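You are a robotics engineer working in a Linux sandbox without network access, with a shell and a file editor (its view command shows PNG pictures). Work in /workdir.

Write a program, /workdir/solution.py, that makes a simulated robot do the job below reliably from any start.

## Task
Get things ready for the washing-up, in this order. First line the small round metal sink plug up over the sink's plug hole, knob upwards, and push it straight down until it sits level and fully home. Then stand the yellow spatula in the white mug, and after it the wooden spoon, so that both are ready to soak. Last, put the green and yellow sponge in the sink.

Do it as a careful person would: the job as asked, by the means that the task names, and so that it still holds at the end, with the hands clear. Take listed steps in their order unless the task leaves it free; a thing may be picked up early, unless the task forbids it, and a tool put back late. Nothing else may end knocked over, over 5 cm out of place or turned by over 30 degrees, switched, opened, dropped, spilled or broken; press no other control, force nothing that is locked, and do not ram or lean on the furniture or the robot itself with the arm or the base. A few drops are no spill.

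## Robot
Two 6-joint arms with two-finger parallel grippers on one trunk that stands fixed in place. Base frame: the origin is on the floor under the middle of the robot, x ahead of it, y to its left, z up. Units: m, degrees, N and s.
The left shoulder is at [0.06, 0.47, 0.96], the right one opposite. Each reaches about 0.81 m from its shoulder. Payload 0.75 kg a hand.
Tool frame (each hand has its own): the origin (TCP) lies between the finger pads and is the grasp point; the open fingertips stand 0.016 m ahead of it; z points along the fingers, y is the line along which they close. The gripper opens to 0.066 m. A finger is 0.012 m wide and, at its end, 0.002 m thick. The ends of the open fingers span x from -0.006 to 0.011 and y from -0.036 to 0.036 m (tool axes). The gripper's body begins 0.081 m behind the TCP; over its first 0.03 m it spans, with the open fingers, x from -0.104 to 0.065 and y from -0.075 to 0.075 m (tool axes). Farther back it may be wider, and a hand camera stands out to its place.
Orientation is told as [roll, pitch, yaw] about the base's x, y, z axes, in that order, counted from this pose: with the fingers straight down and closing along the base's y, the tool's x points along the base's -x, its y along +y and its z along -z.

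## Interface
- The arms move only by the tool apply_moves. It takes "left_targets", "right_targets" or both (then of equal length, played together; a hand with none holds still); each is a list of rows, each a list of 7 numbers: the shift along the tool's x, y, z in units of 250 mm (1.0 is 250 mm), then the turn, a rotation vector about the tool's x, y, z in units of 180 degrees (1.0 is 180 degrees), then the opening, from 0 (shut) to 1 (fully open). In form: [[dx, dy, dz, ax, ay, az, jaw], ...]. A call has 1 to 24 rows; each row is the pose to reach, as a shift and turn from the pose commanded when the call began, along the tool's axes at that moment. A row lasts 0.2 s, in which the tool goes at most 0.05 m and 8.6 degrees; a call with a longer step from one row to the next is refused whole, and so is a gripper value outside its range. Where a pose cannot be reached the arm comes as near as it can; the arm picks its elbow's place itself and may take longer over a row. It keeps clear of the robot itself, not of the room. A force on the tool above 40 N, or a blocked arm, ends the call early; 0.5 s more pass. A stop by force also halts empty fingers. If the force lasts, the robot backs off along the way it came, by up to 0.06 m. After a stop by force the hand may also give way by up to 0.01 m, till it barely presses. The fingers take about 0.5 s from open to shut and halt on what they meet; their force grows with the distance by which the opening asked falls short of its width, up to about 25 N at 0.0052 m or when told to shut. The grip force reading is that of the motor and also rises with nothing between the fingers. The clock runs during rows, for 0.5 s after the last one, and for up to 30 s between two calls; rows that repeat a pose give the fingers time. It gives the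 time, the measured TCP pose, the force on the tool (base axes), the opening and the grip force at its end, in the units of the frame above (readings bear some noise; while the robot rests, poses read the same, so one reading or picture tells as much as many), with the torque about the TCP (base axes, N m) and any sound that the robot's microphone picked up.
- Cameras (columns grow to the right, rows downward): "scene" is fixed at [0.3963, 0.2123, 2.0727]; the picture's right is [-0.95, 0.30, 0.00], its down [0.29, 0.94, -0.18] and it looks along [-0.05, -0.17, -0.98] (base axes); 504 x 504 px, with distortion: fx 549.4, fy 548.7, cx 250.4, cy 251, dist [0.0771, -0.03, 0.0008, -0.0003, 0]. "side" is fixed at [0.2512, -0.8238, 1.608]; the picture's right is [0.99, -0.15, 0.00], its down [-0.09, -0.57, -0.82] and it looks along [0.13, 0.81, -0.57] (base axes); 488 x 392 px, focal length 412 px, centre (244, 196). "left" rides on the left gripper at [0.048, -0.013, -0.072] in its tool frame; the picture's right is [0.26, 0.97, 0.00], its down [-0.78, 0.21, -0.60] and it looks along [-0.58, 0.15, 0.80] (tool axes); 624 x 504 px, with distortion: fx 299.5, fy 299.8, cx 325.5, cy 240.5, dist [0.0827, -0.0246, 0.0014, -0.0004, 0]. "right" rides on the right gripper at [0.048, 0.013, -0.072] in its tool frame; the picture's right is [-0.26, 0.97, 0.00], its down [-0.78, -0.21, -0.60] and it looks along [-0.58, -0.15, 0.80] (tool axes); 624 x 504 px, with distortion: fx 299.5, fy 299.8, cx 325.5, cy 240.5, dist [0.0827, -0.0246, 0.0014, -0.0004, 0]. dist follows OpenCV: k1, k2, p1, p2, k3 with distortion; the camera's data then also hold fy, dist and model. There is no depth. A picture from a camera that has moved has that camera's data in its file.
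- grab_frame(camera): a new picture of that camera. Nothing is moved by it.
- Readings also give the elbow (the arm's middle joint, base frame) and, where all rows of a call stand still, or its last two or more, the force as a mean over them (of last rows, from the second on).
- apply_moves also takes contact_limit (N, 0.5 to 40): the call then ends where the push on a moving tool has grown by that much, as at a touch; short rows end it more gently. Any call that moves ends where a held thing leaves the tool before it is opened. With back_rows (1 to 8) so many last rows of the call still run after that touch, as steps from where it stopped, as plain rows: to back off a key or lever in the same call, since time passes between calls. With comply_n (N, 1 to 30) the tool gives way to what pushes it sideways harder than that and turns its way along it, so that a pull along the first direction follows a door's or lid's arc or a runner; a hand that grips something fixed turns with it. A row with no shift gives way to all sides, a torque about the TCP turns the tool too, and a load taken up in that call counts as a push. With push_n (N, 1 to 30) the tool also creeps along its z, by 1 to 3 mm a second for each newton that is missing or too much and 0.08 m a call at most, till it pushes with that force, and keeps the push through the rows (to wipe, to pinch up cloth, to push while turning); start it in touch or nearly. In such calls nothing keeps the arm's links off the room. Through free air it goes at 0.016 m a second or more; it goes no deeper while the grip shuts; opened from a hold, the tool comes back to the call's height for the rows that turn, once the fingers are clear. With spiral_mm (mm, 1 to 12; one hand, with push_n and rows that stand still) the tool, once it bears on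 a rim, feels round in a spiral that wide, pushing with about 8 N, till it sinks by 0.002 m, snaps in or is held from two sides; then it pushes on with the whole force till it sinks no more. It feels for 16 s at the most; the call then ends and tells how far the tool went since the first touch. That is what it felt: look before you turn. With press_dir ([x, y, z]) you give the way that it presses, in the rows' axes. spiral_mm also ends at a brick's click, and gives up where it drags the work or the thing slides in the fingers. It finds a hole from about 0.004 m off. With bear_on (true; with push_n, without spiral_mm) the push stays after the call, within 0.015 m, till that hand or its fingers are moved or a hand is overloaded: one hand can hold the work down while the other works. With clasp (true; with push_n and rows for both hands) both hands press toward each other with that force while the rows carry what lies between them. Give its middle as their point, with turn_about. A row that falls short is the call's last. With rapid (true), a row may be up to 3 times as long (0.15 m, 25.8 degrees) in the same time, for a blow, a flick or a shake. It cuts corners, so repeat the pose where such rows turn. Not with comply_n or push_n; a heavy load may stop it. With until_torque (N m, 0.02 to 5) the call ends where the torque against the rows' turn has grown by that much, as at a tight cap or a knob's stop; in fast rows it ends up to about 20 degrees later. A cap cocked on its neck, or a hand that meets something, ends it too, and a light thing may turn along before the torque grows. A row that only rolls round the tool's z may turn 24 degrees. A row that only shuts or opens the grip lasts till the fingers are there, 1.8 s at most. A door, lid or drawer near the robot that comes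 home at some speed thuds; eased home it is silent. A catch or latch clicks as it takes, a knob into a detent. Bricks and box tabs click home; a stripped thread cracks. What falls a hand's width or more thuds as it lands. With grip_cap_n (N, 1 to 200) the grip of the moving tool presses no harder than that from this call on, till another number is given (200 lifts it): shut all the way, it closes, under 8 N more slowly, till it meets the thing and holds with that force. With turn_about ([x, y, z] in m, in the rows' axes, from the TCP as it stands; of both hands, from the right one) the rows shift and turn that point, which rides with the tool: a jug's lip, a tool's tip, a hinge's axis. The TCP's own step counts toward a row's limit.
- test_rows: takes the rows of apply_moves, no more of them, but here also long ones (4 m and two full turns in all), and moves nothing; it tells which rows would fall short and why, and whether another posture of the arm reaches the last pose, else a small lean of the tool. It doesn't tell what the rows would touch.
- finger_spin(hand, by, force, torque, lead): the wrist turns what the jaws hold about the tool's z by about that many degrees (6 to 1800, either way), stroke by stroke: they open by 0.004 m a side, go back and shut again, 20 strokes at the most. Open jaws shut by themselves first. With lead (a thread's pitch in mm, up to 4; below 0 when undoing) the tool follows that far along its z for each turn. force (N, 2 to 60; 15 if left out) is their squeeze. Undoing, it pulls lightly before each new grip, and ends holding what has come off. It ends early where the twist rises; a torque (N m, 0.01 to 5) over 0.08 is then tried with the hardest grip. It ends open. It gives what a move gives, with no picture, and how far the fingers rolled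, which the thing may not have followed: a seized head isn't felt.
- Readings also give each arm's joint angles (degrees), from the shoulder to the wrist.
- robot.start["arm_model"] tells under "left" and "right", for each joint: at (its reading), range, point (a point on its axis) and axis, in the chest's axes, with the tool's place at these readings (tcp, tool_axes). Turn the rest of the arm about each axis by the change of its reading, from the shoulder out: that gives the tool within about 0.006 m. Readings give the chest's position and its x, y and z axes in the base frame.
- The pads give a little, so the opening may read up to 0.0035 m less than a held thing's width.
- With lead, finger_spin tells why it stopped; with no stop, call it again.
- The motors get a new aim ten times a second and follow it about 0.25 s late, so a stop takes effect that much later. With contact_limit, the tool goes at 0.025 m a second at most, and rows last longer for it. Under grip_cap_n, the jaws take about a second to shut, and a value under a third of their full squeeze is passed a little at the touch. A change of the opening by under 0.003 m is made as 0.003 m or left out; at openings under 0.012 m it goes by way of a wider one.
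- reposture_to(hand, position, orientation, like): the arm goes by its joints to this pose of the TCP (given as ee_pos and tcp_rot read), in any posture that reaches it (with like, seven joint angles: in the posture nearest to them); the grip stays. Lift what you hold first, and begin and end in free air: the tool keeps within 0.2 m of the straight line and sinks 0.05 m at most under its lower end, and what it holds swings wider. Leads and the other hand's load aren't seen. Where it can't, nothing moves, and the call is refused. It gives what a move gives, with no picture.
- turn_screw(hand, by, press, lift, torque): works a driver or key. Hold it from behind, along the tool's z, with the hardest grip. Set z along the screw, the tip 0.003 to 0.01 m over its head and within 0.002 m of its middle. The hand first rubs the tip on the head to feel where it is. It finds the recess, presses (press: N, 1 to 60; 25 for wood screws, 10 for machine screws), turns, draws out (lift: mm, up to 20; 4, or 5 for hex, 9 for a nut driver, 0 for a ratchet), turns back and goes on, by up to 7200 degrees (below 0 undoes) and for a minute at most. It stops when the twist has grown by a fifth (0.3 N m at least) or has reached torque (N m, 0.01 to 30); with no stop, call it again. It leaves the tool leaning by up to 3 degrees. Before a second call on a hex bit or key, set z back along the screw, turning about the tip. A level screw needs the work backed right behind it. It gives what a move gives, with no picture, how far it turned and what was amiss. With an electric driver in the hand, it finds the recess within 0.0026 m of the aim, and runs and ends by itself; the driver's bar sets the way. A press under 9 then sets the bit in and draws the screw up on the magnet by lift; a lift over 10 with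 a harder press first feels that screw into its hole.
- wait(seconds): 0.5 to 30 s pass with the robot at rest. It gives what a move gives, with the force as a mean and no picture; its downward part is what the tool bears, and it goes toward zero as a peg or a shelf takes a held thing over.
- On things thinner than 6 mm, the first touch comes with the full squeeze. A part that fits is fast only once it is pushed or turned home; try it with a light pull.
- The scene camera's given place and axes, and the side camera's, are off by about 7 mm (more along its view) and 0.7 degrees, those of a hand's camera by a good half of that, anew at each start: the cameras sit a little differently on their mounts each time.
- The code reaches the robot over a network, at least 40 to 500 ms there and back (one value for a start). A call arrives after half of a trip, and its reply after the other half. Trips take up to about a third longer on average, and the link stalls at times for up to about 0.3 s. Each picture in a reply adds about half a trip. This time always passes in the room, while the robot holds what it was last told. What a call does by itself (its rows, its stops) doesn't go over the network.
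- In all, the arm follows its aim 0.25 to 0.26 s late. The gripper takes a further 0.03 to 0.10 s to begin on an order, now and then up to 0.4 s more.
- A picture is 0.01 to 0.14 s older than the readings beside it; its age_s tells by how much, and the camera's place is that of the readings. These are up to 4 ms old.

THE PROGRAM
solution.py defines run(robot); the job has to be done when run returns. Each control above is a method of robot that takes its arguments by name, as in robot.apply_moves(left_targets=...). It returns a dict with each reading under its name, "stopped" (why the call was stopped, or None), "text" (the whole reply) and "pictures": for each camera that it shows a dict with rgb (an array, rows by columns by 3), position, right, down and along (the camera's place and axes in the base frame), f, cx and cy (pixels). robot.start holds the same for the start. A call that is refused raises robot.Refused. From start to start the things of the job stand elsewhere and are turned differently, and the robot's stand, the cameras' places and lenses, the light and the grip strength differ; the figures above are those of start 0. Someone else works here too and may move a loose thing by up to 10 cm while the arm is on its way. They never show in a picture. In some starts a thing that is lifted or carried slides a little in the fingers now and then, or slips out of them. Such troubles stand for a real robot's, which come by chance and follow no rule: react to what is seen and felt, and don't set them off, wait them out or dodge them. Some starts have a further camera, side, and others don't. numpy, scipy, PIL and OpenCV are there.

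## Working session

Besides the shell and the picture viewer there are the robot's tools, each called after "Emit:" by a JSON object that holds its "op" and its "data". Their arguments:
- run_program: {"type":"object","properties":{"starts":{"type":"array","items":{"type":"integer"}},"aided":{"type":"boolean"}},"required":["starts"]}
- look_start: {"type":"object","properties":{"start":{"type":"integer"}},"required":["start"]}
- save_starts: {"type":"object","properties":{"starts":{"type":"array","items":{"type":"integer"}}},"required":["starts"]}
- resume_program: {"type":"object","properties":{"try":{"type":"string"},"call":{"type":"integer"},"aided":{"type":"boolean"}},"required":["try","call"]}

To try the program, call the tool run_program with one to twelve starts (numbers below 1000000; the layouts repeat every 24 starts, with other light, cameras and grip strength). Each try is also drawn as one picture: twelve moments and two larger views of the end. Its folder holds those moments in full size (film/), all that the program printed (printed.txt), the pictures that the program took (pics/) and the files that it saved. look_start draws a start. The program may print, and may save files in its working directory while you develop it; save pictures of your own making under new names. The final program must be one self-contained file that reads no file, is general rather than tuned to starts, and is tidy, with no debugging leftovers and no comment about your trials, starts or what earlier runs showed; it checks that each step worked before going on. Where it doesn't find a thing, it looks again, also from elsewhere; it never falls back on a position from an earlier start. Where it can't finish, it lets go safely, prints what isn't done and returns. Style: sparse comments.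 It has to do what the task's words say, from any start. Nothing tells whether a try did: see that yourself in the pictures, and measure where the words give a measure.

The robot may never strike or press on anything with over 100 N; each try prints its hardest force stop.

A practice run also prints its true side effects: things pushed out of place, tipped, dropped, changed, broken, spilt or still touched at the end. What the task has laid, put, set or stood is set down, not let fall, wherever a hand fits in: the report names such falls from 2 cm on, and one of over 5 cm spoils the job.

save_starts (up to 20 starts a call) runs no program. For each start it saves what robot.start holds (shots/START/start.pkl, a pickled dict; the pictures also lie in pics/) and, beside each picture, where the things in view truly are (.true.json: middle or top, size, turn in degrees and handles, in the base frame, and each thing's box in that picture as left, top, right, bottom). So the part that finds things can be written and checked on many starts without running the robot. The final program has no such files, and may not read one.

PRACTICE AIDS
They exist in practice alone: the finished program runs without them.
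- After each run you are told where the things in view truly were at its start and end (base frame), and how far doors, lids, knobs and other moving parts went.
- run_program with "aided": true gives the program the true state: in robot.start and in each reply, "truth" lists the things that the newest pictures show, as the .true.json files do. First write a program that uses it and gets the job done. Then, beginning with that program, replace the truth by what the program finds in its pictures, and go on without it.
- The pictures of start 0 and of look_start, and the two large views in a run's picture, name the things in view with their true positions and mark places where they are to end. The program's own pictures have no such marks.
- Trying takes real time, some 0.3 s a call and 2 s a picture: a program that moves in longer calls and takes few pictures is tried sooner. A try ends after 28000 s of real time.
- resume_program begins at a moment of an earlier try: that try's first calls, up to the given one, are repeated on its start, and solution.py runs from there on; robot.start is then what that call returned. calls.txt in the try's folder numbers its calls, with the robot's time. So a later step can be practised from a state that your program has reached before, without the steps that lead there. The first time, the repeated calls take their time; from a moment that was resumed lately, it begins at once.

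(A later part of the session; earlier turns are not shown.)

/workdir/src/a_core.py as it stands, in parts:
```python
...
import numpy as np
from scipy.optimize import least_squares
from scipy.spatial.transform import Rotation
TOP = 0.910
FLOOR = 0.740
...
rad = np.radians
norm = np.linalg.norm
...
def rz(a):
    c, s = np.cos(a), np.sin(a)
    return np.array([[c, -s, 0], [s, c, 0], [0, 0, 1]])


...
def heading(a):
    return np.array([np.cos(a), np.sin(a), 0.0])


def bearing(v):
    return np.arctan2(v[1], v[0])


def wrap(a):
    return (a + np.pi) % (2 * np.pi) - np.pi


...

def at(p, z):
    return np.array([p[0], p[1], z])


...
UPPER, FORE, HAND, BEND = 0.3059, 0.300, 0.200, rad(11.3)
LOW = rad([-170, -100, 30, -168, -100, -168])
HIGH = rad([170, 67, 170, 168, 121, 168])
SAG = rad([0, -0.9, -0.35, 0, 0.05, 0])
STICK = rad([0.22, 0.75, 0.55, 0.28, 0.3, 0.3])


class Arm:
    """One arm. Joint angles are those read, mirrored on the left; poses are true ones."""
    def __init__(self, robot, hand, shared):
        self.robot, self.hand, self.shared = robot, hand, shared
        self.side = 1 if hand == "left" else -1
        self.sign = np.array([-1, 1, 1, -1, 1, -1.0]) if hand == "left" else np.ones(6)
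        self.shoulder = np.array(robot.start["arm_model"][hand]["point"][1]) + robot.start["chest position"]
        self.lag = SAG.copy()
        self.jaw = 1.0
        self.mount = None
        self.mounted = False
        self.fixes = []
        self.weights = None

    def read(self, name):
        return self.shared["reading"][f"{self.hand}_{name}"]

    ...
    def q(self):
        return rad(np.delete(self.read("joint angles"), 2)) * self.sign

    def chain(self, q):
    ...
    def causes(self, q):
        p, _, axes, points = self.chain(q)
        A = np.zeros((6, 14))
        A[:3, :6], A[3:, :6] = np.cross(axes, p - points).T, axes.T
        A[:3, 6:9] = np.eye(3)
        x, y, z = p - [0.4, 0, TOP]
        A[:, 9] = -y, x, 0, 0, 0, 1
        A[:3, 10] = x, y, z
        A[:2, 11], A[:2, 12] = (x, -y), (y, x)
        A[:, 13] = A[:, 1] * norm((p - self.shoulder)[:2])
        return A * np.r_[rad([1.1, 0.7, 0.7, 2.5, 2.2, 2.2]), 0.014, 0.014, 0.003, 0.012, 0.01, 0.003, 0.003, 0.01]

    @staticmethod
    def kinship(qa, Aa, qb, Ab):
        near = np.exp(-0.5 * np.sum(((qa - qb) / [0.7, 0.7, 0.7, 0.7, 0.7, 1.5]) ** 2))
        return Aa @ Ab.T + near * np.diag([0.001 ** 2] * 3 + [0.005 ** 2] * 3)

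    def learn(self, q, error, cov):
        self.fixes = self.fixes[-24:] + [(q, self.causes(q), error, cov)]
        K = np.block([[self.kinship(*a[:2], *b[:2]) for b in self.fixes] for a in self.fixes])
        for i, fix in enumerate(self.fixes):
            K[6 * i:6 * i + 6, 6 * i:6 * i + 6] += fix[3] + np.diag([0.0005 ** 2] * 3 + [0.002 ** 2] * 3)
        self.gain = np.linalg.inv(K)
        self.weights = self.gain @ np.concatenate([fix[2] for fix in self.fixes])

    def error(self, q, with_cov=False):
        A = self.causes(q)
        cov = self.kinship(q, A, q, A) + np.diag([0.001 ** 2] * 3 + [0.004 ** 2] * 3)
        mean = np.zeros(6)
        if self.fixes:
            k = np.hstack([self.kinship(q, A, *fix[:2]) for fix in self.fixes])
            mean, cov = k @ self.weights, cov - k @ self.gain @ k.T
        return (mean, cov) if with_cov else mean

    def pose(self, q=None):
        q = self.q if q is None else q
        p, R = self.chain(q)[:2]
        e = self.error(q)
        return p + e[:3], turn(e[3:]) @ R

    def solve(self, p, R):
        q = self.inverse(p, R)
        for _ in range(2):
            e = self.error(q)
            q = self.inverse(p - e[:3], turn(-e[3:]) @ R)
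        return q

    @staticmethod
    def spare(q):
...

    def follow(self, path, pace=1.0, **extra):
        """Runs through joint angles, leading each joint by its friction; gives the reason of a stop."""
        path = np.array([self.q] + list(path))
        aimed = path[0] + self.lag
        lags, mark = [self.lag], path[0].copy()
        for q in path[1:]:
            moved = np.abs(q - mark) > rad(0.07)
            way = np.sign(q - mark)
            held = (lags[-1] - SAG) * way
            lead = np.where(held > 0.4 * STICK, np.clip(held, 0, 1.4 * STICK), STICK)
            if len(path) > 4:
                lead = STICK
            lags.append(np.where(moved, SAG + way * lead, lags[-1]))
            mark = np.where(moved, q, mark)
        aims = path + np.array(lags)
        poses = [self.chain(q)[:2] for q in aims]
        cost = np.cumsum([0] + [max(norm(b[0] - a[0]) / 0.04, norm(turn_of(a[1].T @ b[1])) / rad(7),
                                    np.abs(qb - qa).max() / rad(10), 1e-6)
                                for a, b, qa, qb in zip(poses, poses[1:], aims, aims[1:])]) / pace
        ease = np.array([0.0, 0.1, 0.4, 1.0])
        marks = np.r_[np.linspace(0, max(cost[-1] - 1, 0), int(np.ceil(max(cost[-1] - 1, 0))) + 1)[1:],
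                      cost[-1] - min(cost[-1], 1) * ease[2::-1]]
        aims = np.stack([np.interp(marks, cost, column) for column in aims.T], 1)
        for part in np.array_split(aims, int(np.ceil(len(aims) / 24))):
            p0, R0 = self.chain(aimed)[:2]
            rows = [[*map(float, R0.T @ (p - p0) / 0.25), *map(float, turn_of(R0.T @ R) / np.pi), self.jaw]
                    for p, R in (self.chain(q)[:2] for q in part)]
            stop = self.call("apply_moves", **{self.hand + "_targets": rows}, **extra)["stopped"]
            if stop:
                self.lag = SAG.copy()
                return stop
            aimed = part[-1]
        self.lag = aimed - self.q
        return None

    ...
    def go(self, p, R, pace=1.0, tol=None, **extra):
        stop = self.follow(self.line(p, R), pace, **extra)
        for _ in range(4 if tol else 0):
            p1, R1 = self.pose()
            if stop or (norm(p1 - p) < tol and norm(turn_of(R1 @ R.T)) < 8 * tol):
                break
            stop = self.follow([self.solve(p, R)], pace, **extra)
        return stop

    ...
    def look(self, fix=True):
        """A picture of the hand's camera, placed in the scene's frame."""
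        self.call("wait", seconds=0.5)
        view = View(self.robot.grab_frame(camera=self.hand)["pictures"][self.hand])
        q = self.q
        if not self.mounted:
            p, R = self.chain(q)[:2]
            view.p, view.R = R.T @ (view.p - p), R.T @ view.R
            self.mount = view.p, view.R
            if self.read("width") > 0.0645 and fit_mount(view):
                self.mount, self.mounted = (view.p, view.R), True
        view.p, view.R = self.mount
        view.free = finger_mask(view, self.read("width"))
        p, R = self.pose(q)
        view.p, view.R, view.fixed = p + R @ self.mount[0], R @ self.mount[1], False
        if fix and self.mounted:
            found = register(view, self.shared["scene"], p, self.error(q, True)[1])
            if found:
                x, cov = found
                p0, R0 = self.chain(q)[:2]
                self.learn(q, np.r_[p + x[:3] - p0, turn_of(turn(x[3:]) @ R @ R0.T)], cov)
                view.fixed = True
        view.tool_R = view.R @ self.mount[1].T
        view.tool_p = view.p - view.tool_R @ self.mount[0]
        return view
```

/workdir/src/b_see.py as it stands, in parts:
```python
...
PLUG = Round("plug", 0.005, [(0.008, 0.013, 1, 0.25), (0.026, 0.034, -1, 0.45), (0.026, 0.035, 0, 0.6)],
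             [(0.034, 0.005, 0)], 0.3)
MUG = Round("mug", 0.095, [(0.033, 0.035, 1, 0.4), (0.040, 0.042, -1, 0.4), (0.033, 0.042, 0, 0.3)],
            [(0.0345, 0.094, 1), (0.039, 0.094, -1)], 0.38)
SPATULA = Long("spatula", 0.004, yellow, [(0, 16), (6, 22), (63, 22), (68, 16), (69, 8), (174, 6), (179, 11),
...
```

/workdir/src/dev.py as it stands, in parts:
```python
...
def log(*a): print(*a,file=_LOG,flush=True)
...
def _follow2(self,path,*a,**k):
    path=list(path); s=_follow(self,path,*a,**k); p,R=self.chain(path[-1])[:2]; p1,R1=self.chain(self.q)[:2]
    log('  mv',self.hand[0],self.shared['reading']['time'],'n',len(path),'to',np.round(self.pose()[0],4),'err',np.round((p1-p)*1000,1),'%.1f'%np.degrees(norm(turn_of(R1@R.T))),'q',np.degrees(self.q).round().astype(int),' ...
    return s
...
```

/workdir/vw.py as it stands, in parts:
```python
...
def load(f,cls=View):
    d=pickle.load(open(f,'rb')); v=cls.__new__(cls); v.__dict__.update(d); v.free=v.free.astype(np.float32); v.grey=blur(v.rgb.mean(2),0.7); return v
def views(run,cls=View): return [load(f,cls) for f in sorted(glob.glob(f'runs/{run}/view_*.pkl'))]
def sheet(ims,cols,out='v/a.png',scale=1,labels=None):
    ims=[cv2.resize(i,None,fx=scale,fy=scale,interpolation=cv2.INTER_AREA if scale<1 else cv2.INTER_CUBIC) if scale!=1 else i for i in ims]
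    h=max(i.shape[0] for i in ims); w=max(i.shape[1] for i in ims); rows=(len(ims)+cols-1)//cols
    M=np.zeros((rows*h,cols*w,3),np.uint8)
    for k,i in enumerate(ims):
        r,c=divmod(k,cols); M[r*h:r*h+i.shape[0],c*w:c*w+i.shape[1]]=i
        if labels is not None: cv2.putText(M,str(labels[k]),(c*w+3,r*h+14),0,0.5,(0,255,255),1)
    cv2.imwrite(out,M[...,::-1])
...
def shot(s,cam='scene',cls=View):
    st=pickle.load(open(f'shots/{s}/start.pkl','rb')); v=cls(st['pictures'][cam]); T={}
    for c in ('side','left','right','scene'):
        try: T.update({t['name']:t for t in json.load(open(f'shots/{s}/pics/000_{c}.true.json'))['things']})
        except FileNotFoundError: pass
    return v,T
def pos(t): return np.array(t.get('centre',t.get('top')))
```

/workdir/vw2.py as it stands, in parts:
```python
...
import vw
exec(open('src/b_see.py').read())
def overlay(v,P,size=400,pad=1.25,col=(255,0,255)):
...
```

View /workdir/v/a.png

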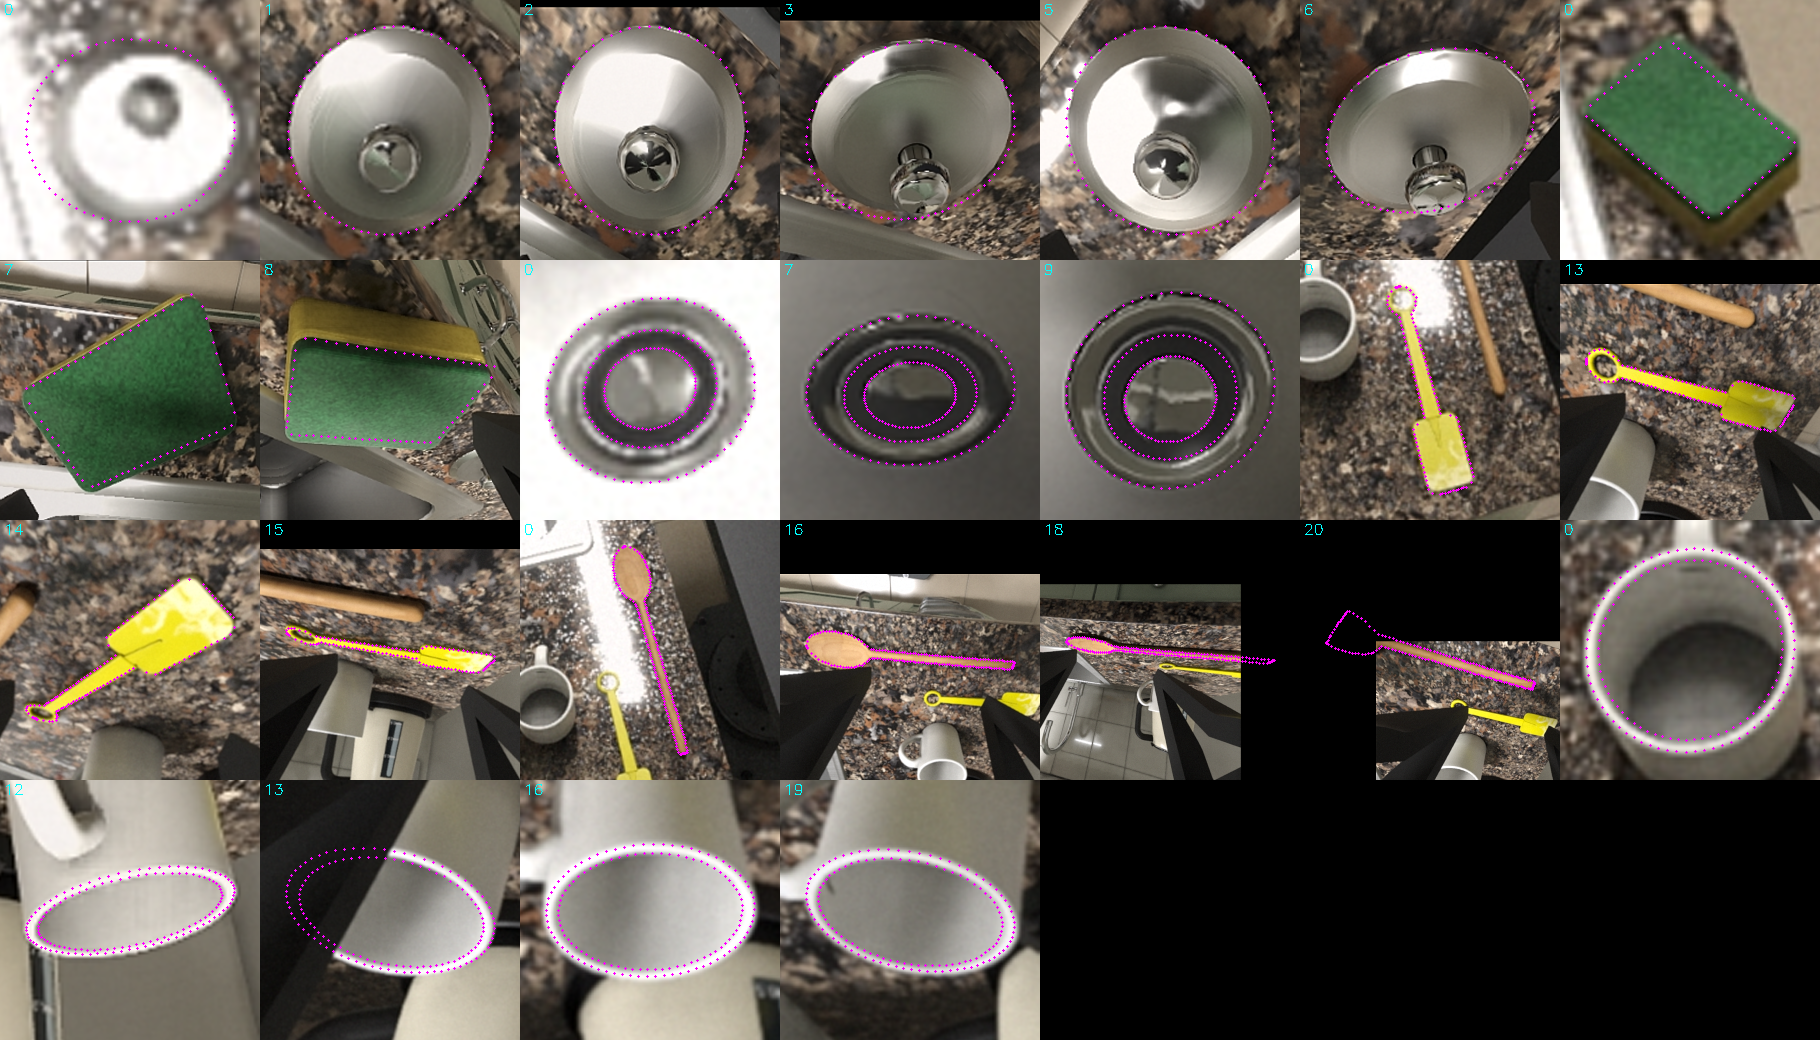

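```bash
cd /workdir && cat > t14.py <<'E'
from vw import *
class Rb: pass
D=[]
for s in range(0,40):
    rb=Rb(); rb.start=pickle.load(open(f'shots/{s}/start.pkl','rb')); sh={'reading':rb.start}
    for h in ('left','right'):
        a=Arm(rb,h,sh); D.append((a.chain(a.q)[0]-a.read('ee_pos'))*1000)
D=np.array(D); print(D.mean(0),D.std(0),abs(D).max(0))
L=pickle.load(open('runs/004_start1/log.pkl','rb')); print(type(L),len(L),type(L[0]), L[0][:2] if not isinstance(L[0],dict) else L[0].keys())
E
python3 t14.py 2>&1 | cut -c1-600; grep mv runs/005_start8/log.txt | head -12 | cut -c1-220
```

```text
[ 0.2166  0.1033 -0.2336] [0.2485 0.2861 0.2681] [0.7494 0.9082 0.8797]
<class 'list'> 37 <class 'dict'> dict_keys(['tag', 'cam', 'pic', 'r', 'truth'])
  mv l 1.6 n 6 to [0.241  0.5203 1.1208] err [1.  0.3 0.8] 0.1 q [ 16 -31 107   0 104  15] lag [ 0.2 -1.9  0.5 -0.3 -0.3  0.4] F [8.4, 0.9, 9.7] w 0.066 
  mv r 4.4 n 16 to [ 0.2382 -0.5208  1.1219] err [-1.8 -0.8  1.9] 0.7 q [-16 -32 107   0 104 -15] lag [-0.3 -1.1  0.2  0.1 -0.2 -0.4] F [9.1, -0.5, 8.8] w 0.066 
  mv r 7.3 n 15 to [ 0.2957 -0.2083  1.085 ] err [-1.2  1.4 -0.9] 0.3 q [48 -1 87  0 94 -2] lag [ 0.1 -0.2 -1.  -0.  -0.1 -0. ] F [-7.7, -9.4, -6.4] w 0.066 
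  mv r 8.5 n 1 to [ 0.2978 -0.2092  1.0848] err [ 0.9  0.5 -1.1] 0.3 q [48 -1 87  0 95 -2] lag [-0.1 -0.4 -1.  -0.5  0.4 -0.3] F [-8.4, -8.0, -8.9] w 0.066 
  mv r 11.9 n 2 to [ 0.3221 -0.1816  1.0609] err [ 1.  -0.7  0.8] 0.3 q [45  9 79  4 94 -4] lag [-0.1 -0.3 -1.   0.4 -0.1 -0.3] F [-10.2, -9.2, -7.4] w 0.066 
  mv r 13.4 n 5 to [ 0.3202 -0.1807  0.98  ] err [-0.9  0.2 -2.4] 0.8 q [46 10 92  4 80 -5] lag [ 0.2 -0.6  0.3  0.  -0.6  0.2] F [2.8, 0.9, 6.1] w 0.066 
  mv r 14.7 n 1 to [ 0.3204 -0.182   0.9764] err [-0.7 -1.1 -6.1] 0.7 q [46 10 92  4 79 -4] lag [ 0.1 -2.1 -0.3 -0.   0.   0.1] F [12.1, 11.6, 2.5] w 0.066 
  mv r 15.8 n 1 to [ 0.3219 -0.1819  0.98  ] err [ 0.9 -0.9 -2.5] 0.5 q [45 10 92  4 80 -5] lag [-0.  -2.4 -0.8  0.2  0.1 -0.2] F [-0.7, 1.1, -8.0] w 0.066 
  mv r 17.0 n 1 to [ 0.3196 -0.1818  0.9778] err [-1.5 -0.9 -4.6] 0.6 q [46 10 92  4 80 -4] lag [ 0.2 -2.2 -0.4  0.1  0.   0.3] F [11.9, 11.4, 1.6] w 0.066 
  mv r 18.2 n 1 to [ 0.3212 -0.1806  0.9831] err [0.1 0.3 0.6] 0.2 q [46 10 92  4 80 -4] lag [ 0.1 -2.1 -0.6 -0.1  0.   0.3] F [-2.2, -2.0, -7.1] w 0.066 
  mv r 21.3 n 5 to [ 0.3227 -0.1803  1.0551] err [ 0.1 -0.1 -4.8] 0.8 q [46 10 78  4 95 -5] lag [ 0.1 -0.7 -1.1 -0.   0.3 -0.1] F [-8.6, -8.3, -8.4] w 0.066 
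  mv r 23.3 n 9 to [ 0.3026 -0.2044  1.059 ] err [ 0.6 -0.6 -0.9] 0.7 q [ 43 -15 111   8  57  -8] lag [-0.  -2.1  0.6  0.2 -0.9  0.1] F [8.3, 9.4, 6.1] w 0.066 
```

```bash
cd /workdir && python3 - <<'E'
s=open('src/a_core.py').read()
s=s.replace('''SAG = rad([0, -0.9, -0.35, 0, 0.05, 0])
STICK = rad([0.22, 0.75, 0.55, 0.28, 0.3, 0.3])
''','''

def softness(q):
    """How far each joint's aim stands from the joint under its weight, and by friction to either side."""
    a, b, c = np.sin([q[1] + BEND, q[1] + q[2], q[1] + q[2] + q[4]])
    return (rad([0, -0.83 * a - 0.89 * b - 0.27 * c, -0.06 * a - 0.25 * b - 0.07 * c, 0, 0, 0]),
            rad([0.22, 0.72 + 0.55 * abs(a), 0.6, 0.26, 0.28, 0.28]))
''')
s=s.replace('''        self.lag = SAG.copy()
        self.jaw = 1.0''','''        self.lead = np.zeros(6)
        self.jaw = 1.0''')
s=s.replace('''        return rad(np.delete(self.read("joint angles"), 2)) * self.sign
''','''        q = rad(np.delete(self.read("joint angles"), 2)) * self.sign
        p, _, axes, points = self.chain(q)
        J = np.cross(axes, p - points).T
        return q + J.T @ np.linalg.solve(J @ J.T + 0.01 * np.eye(3), self.read("ee_pos") - p)
''')
a=s.index('    def follow(self'); b=s.index('        poses = [self.chain(q)[:2] for q in aims]')
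s=s[:a]+'''    def follow(self, path, pace=1.0, pressing=False, **extra):
        """Runs through joint angles, leading each joint by its friction; gives the reason of a stop."""
        path = np.array([self.q] + list(path))
        leads, mark, way = [self.lead], path[0].copy(), np.zeros(6)
        for q in path[1:]:
            moved = np.abs(q - mark) > rad(0.05)
            way = np.where(moved, np.sign(q - mark), way)
            leads.append(np.where(way == 0, leads[-1], way * softness(q)[1]))
            mark = np.where(moved, q, mark)
        aims = path + np.array(leads) + [softness(q)[0] for q in path]
        aimed = aims[0]
'''+s[b:]
s=s.replace('''                self.lag = SAG.copy()
                return stop''','''                self.lead = np.zeros(6)
                return stop''')
s=s.replace('''        self.lag = aimed - self.q
        return None''','''        q = self.q
        sag, stick = softness(q)
        self.lead = aimed - q - sag
        if not pressing:
            slid = (q - path[0]) * way > rad(0.08)
            self.lead = np.where(slid, way * stick, np.clip(self.lead, -stick, stick))
        return None''')
s=s.replace("for _ in range(4 if tol else 0):","for _ in range(6 if tol else 0):")
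open('src/a_core.py','w').write(s)
s=open('src/dev.py').read()
s=s.replace("'lag',np.degrees(self.lag).round(1)","'lead',np.degrees(self.lead).round(1)")
open('src/dev.py','w').write(s)
s=open('src/b_see.py').read()
s=s.replace("[(0.034, 0.005, 0)]","[(0.0338, 0.003, 0)]").replace("[(0.0345, 0.094, 1), (0.039, 0.094, -1)]","[(0.0353, 0.095, 1), (0.040, 0.095, -1)]")
open('src/b_see.py','w').write(s)
E
python3 - <<'E'
import sys; sys.path.insert(0,'/workdir')
import os; os.chdir('/workdir')
from vw import *
for s in range(24):
    v,T=shot(s); h=pos(T['kitchen sink plug hole']); m=T['mug']; mc=pos(m)-0.019*heading(rad(m['yaw']))
    out='%2d hole %s r %.3f | mug %s %4d |'%(s,h[:2],norm(h[:2]-[0.06,-0.47]),mc[:2].round(3),m['yaw'])
    for n,L,flip in (('spatula',0.204,np.pi),('wooden spoon',0.299,0)):
        c=pos(T[n]); a=wrap(rad(T[n]['yaw'])+flip); d=rz(-a)@(mc-c); az=bearing(c-[0.06,0.47,0])
        out+=' %s hd %4d rel %4d mug s %4d t %4d |'%(c[:2],np.degrees(a),np.degrees(wrap(a-az)),(L/2-d[0])*1000,d[1]*1000)
    print(out,pos(T['plug'])[:2],pos(T['sponge'])[:2])
E
```

```text
 0 hole [ 0.623 -0.21 ] r 0.620 | mug [0.49  0.248]   60 | [0.4   0.268] hd   90 rel  120 mug s  122 t  -90 | [0.33 0.15] hd  -90 rel  -40 mug s  247 t  160 | [ 0.339 -0.052] [ 0.318 -0.344]
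 1 hole [ 0.673 -0.161] r 0.686 | mug [0.53  0.173]  123 | [0.486 0.394] hd    0 rel   10 mug s   57 t -220 | [0.361 0.181] hd   90 rel  133 mug s  157 t -169 | [ 0.366 -0.044] [ 0.366 -0.314]
 2 hole [ 0.623 -0.211] r 0.620 | mug [0.5   0.255] -102 | [0.418 0.352] hd    6 rel   25 mug s   32 t -106 | [0.33 0.15] hd  -90 rel  -40 mug s  254 t  169 | [ 0.323 -0.105] [ 0.324 -0.269]
 3 hole [ 0.573 -0.21 ] r 0.575 | mug [0.45  0.189]   90 | [0.351 0.293] hd  -85 rel  -53 mug s  -10 t   89 | [0.261 0.155] hd   90 rel  148 mug s  118 t -189 | [ 0.261 -0.051] [ 0.263 -0.38 ]
 4 hole [ 0.623 -0.211] r 0.620 | mug [0.477 0.065] -145 | [0.433 0.269] hd  116 rel  144 mug s  304 t   50 | [0.33 0.15] hd  -90 rel  -40 mug s   64 t  146 | [ 0.312 -0.074] [ 0.336 -0.297]
 5 hole [ 0.673 -0.26 ] r 0.648 | mug [0.564 0.181] -105 | [0.45  0.218] hd   90 rel  122 mug s  138 t -113 | [0.356 0.115] hd  -89 rel  -38 mug s  212 t  209 | [ 0.379 -0.117] [ 0.365 -0.292]
 6 hole [ 0.623 -0.261] r 0.601 | mug [0.476 0.08 ]   87 | [0.383 0.299] hd  171 rel -161 mug s  228 t  201 | [0.366 0.083] hd  -81 rel  -29 mug s  129 t  108 | [ 0.321 -0.132] [ 0.323 -0.26 ]
 7 hole [ 0.573 -0.21 ] r 0.575 | mug [0.457 0.26 ]  -81 | [0.352 0.223] hd   99 rel  139 mug s   82 t -109 | [0.259 0.208] hd  -89 rel  -36 mug s  197 t  198 | [ 0.284 -0.058] [ 0.271 -0.322]
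 8 hole [ 0.623 -0.261] r 0.601 | mug [0.489 0.155] -102 | [0.4   0.217] hd   90 rel  126 mug s  164 t  -88 | [0.33 0.1 ] hd  -90 rel  -36 mug s  204 t  158 | [ 0.321 -0.181] [ 0.317 -0.344]
 9 hole [ 0.673 -0.21 ] r 0.666 | mug [0.562 0.084] -106 | [0.457 0.241] hd  -85 rel  -55 mug s  -63 t   91 | [0.365 0.151] hd   93 rel  139 mug s  226 t -193 | [ 0.383 -0.074] [ 0.368 -0.332]
10 hole [ 0.673 -0.211] r 0.665 | mug [0.561 0.219]  -98 | [0.464 0.34 ] hd  167 rel -175 mug s  223 t   96 | [0.358 0.122] hd  -91 rel  -41 mug s  249 t  200 | [ 0.375 -0.14 ] [ 0.371 -0.271]
11 hole [ 0.623 -0.26 ] r 0.601 | mug [0.504 0.08 ]  -92 | [0.4   0.218] hd   90 rel  126 mug s  240 t -103 | [0.33 0.1 ] hd  -90 rel  -36 mug s  129 t  173 | [ 0.323 -0.125] [ 0.325 -0.276]
12 hole [ 0.623 -0.211] r 0.620 | mug [0.473 0.09 ] -152 | [0.4   0.267] hd   90 rel  120 mug s  279 t  -72 | [0.321 0.123] hd   83 rel  136 mug s  163 t -154 | [ 0.323 -0.152] [ 0.334 -0.281]
13 hole [ 0.673 -0.21 ] r 0.666 | mug [0.55  0.189]   90 | [0.427 0.357] hd    6 rel   24 mug s    0 t -181 | [0.44  0.146] hd   78 rel  119 mug s   86 t  -99 | [ 0.365 -0.081] [ 0.386 -0.278]
14 hole [ 0.623 -0.261] r 0.601 | mug [0.449 0.043]   -7 | [0.453 0.285] hd -134 rel -108 mug s  -74 t  165 | [0.33 0.1 ] hd  -90 rel  -36 mug s   92 t  119 | [ 0.327 -0.166] [ 0.31  -0.296]
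15 hole [ 0.573 -0.211] r 0.575 | mug [0.433 0.076]  169 | [0.433 0.278] hd  125 rel  152 mug s  266 t  115 | [0.28 0.15] hd  -90 rel  -34 mug s   75 t  152 | [ 0.261 -0.098] [ 0.267 -0.205]
16 hole [ 0.623 -0.11 ] r 0.668 | mug [0.517 0.235]   82 | [0.421 0.286] hd  -93 rel  -65 mug s   56 t   98 | [0.301 0.234] hd  -89 rel  -44 mug s  146 t  216 | [ 0.321 -0.029] [ 0.326 -0.227]
17 hole [ 0.573 -0.261] r 0.554 | mug [0.388 0.041]    3 | [0.372 0.242] hd  -90 rel  -54 mug s  -98 t   19 | [0.28 0.1 ] hd  -90 rel  -30 mug s   90 t  108 | [ 0.266 -0.176] [ 0.265 -0.34 ]
18 hole [ 0.623 -0.211] r 0.620 | mug [0.495 0.307]  -70 | [0.4   0.267] hd   90 rel  120 mug s   62 t  -94 | [0.33 0.15] hd  -90 rel  -40 mug s  306 t  164 | [ 0.312 -0.144] [ 0.314 -0.279]
19 hole [ 0.673 -0.16 ] r 0.687 | mug [0.565 0.305] -173 | [0.45  0.318] hd   90 rel  111 mug s  114 t -114 | [0.383 0.145] hd  -93 rel  -47 mug s  319 t  173 | [ 0.391 -0.117] [ 0.379 -0.307]
20 hole [ 0.573 -0.16 ] r 0.599 | mug [0.461 0.114]  -64 | [0.389 0.42 ] hd    4 rel   13 mug s   57 t -311 | [0.333 0.177] hd   84 rel  131 mug s  198 t -133 | [ 0.27  -0.064] [ 0.273 -0.241]
21 hole [ 0.573 -0.261] r 0.554 | mug [0.454 0.098]   74 | [0.35  0.217] hd   90 rel  131 mug s  221 t -103 | [0.272 0.137] hd  -88 rel  -30 mug s  103 t  180 | [ 0.287 -0.16 ] [ 0.273 -0.36 ]
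22 hole [ 0.573 -0.211] r 0.575 | mug [0.423 0.052]  107 | [0.423 0.251] hd -137 rel -106 mug s  -31 t  147 | [0.258 0.153] hd  -91 rel  -32 mug s   51 t  166 | [ 0.262 -0.099] [ 0.268 -0.259]
23 hole [ 0.623 -0.211] r 0.620 | mug [0.472 0.301]   66 | [0.37  0.269] hd   81 rel  113 mug s   54 t  -96 | [0.406 0.078] hd  176 rel -135 mug s  200 t -226 | [ 0.323 -0.215] [ 0.33  -0.396]
```

```bash
cd /workdir && python3 - <<'E'
s=open('src/a_core.py').read()
a=s.index('    @staticmethod\n    def kinship'); b=s.index('    def pose(self')
s=s[:a]+'''    @staticmethod
    def nearness(qa, qb):
        return np.exp(-0.5 * np.sum(((qa - qb) / [0.7, 0.7, 0.7, 0.7, 0.7, 1.5]) ** 2, axis=-1))

    def kinship(self, qa, qb):
        return self.causes(qa) @ self.causes(qb).T + self.nearness(qa, qb) * np.diag(SMOOTH)

    def learn(self, q, error, cov):
        self.fixes = self.fixes[-24:] + [(q, error, cov + np.diag([0.0005 ** 2] * 3 + [0.002 ** 2] * 3))]
        self.postures = np.array([fix[0] for fix in self.fixes])
        A = np.vstack([self.causes(q) for q in self.postures])
        near = self.nearness(self.postures[:, None], self.postures)
        self.gain = np.linalg.inv(A @ A.T + np.kron(near, np.diag(SMOOTH)) + block_diag(*[f[2] for f in self.fixes]))
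        weights = self.gain @ np.concatenate([fix[1] for fix in self.fixes])
        self.offsets, self.rests = A.T @ weights, weights.reshape(-1, 6) * SMOOTH

    def error(self, q):
        if not self.fixes:
            return np.zeros(6)
        return self.causes(q) @ self.offsets + self.nearness(self.postures, q) @ self.rests

    def doubt(self, q):
        cov = self.kinship(q, q) + np.diag([0.001 ** 2] * 3 + [0.004 ** 2] * 3)
        if self.fixes:
            k = np.hstack([self.kinship(q, other) for other in self.postures])
            cov -= k @ self.gain @ k.T
        return cov

'''+s[b:]
s=s.replace("self.error(q, True)[1]","self.doubt(q)").replace("        self.weights = None\n","")
s=s.replace("from scipy.optimize","from scipy.linalg import block_diag\nfrom scipy.optimize")
s=s.replace("HIGH = rad([170, 67, 170, 168, 121, 168])\n","HIGH = rad([170, 67, 170, 168, 121, 168])\nSMOOTH = np.array([0.001] * 3 + [0.005] * 3) ** 2\n")
s=s.replace('''        A[:3, :6], A[3:, :6] = np.cross(axes, p - points).T, axes.T''','''        A[:3, :6], A[3:, :6] = cross(axes, p - points).T, axes.T''')
s=s.replace("J = np.cross(axes","J = cross(axes")
s=s.replace('''def at(p, z):''','''def cross(a, b):
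    return a[..., [1, 2, 0]] * b[..., [2, 0, 1]] - a[..., [2, 0, 1]] * b[..., [1, 2, 0]]


def at(p, z):''')
open('src/a_core.py','w').write(s)
E
grep -n "range" -A0 /dev/null; python3 - <<'E'
import pickle
st=pickle.load(open('/workdir/shots/0/start.pkl','rb')); print(st['arm_model']['right']['range'], st['arm_model']['left']['range'])
E
cat > src/c_room.py <<'E'


# ---------------------------------------------------------------- keeping clear of the room

# Balls (x, y, z, radius) that cover the shut finger on the tool's +y side, and the rest of the hand.
FINGER_BALLS = np.array([[3, 1, 9, 6], [2, 6, -4, 11], [0, 9, -20, 14], [10, 15, -42, 13], [-14, 15, -42, 13],
                         [10, 20, -62, 14], [-18, 20, -62, 14]]) / 1000
HAND_BALLS = np.array([[x, y, -88, 20] for x in (-17, 6) for y in (-58, -30, 0, 30, 58)]
                      + [[52, -11, -86, 20], [52, 11, -86, 20], [35, 0, -115, 22], [-55, 0, -125, 25],
                         [-95, -12, -118, 36], [-95, 12, -118, 36], [-8, 0, -135, 40], [-8, 0, -190, 46]]) / 1000
# The tap and the kettle as upright posts (x, y from the plug hole, radius, foot, top).
FITTINGS = np.array([[0.02, 0, 0.02, 1.11, 1.22], [0.06, 0, 0.03, 1.19, 1.28], [0.13, 0, 0.05, 1.19, 1.28],
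                     [0.2, 0, 0.06, 0.9, 1.24], [0.047, 0.476, 0.092, 0.9, 0.96], [0.047, 0.476, 0.078, 0.9, 1.16],
                     [0.047, 0.375, 0.032, 0.9, 1.15], [-0.05, 0.423, 0.02, 0.9, 0.96]])


class Room:
    def __init__(self, hole):
        self.hole = hole
        self.loose = {}

    def inset(self, P):
        """How far points lie inside the sink's walls, seen from above."""
        x, y = P[..., 0] - self.hole[0], P[..., 1] - self.hole[1]
        return np.minimum(np.minimum(x + 0.205, 0.135 - x), 0.168 - np.abs(y))

    def on_top(self, P):
        d = P - self.hole
        return (d[..., 0] > -0.35) & (d[..., 1] < 0.62) & (self.inset(P) < 0)

    def above(self, balls):
        """Clearance from the worktop, the sink and the wall cupboards."""
        P, r = balls[:, :3], balls[:, 3]
        inset, z = self.inset(P), P[:, 2]
        d = np.where(inset > 0, np.minimum(np.hypot(inset, np.maximum(z - TOP, 0)), z - FLOOR), z - TOP)
        cupboard = np.maximum(self.hole[0] - 0.1 - P[:, 0], 1.38 - z)
        return (np.minimum(d, cupboard) - r).min()

    def beside(self, balls, but=()):
        """Clearance from what stands on the worktop."""
        posts = np.vstack([FITTINGS + np.r_[self.hole[:2], 0, 0, 0]]
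                          + [posts for thing, posts in self.loose.items() if thing not in but])
        out = norm(balls[:, None, :2] - posts[:, :2], axis=-1) - posts[:, 2]
        over = np.maximum(balls[:, None, 2] - posts[:, 4], posts[:, 3] - balls[:, None, 2])
        d = np.hypot(np.maximum(out, 0), np.maximum(over, 0)) + np.minimum(np.maximum(out, over), 0)
        return (d - balls[:, None, 3]).min()


def placed(balls, p, R):
    return np.c_[p + balls[:, :3] @ R.T, balls[:, 3]]


def body(arm, q, width):
    """The balls of the fingers, and those of the hand and the forearm."""
    p, R = arm.pose(q)
    elbow, wrist = arm.chain(q)[3][2:4]
    finger = FINGER_BALLS + [0, width / 2, 0, 0]
    forearm = np.c_[elbow + (wrist - elbow) * np.linspace(0, 1, 8)[:, None], np.full(8, 0.035)]
    return placed(np.vstack([finger, finger * [1, -1, 1, 1]]), p, R), np.vstack([placed(HAND_BALLS, p, R), forearm])
E
python3 -c "
from vw import *
V=views('005_start8'); sheet([V[k].rgb for k in (22,24,26,28) if k<len(V)],2)
print(len(V))"
```

```text
[[-175.0, 175.0], [-104.0, 70.0], [0.0, 0.0], [2.0, 178.0], [-175.0, 175.0], [-105.0, 126.0], [-175.0, 175.0]] [[-175.0, 175.0], [-104.0, 70.0], [0.0, 0.0], [2.0, 178.0], [-175.0, 175.0], [-105.0, 126.0], [-175.0, 175.0]]
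29
```

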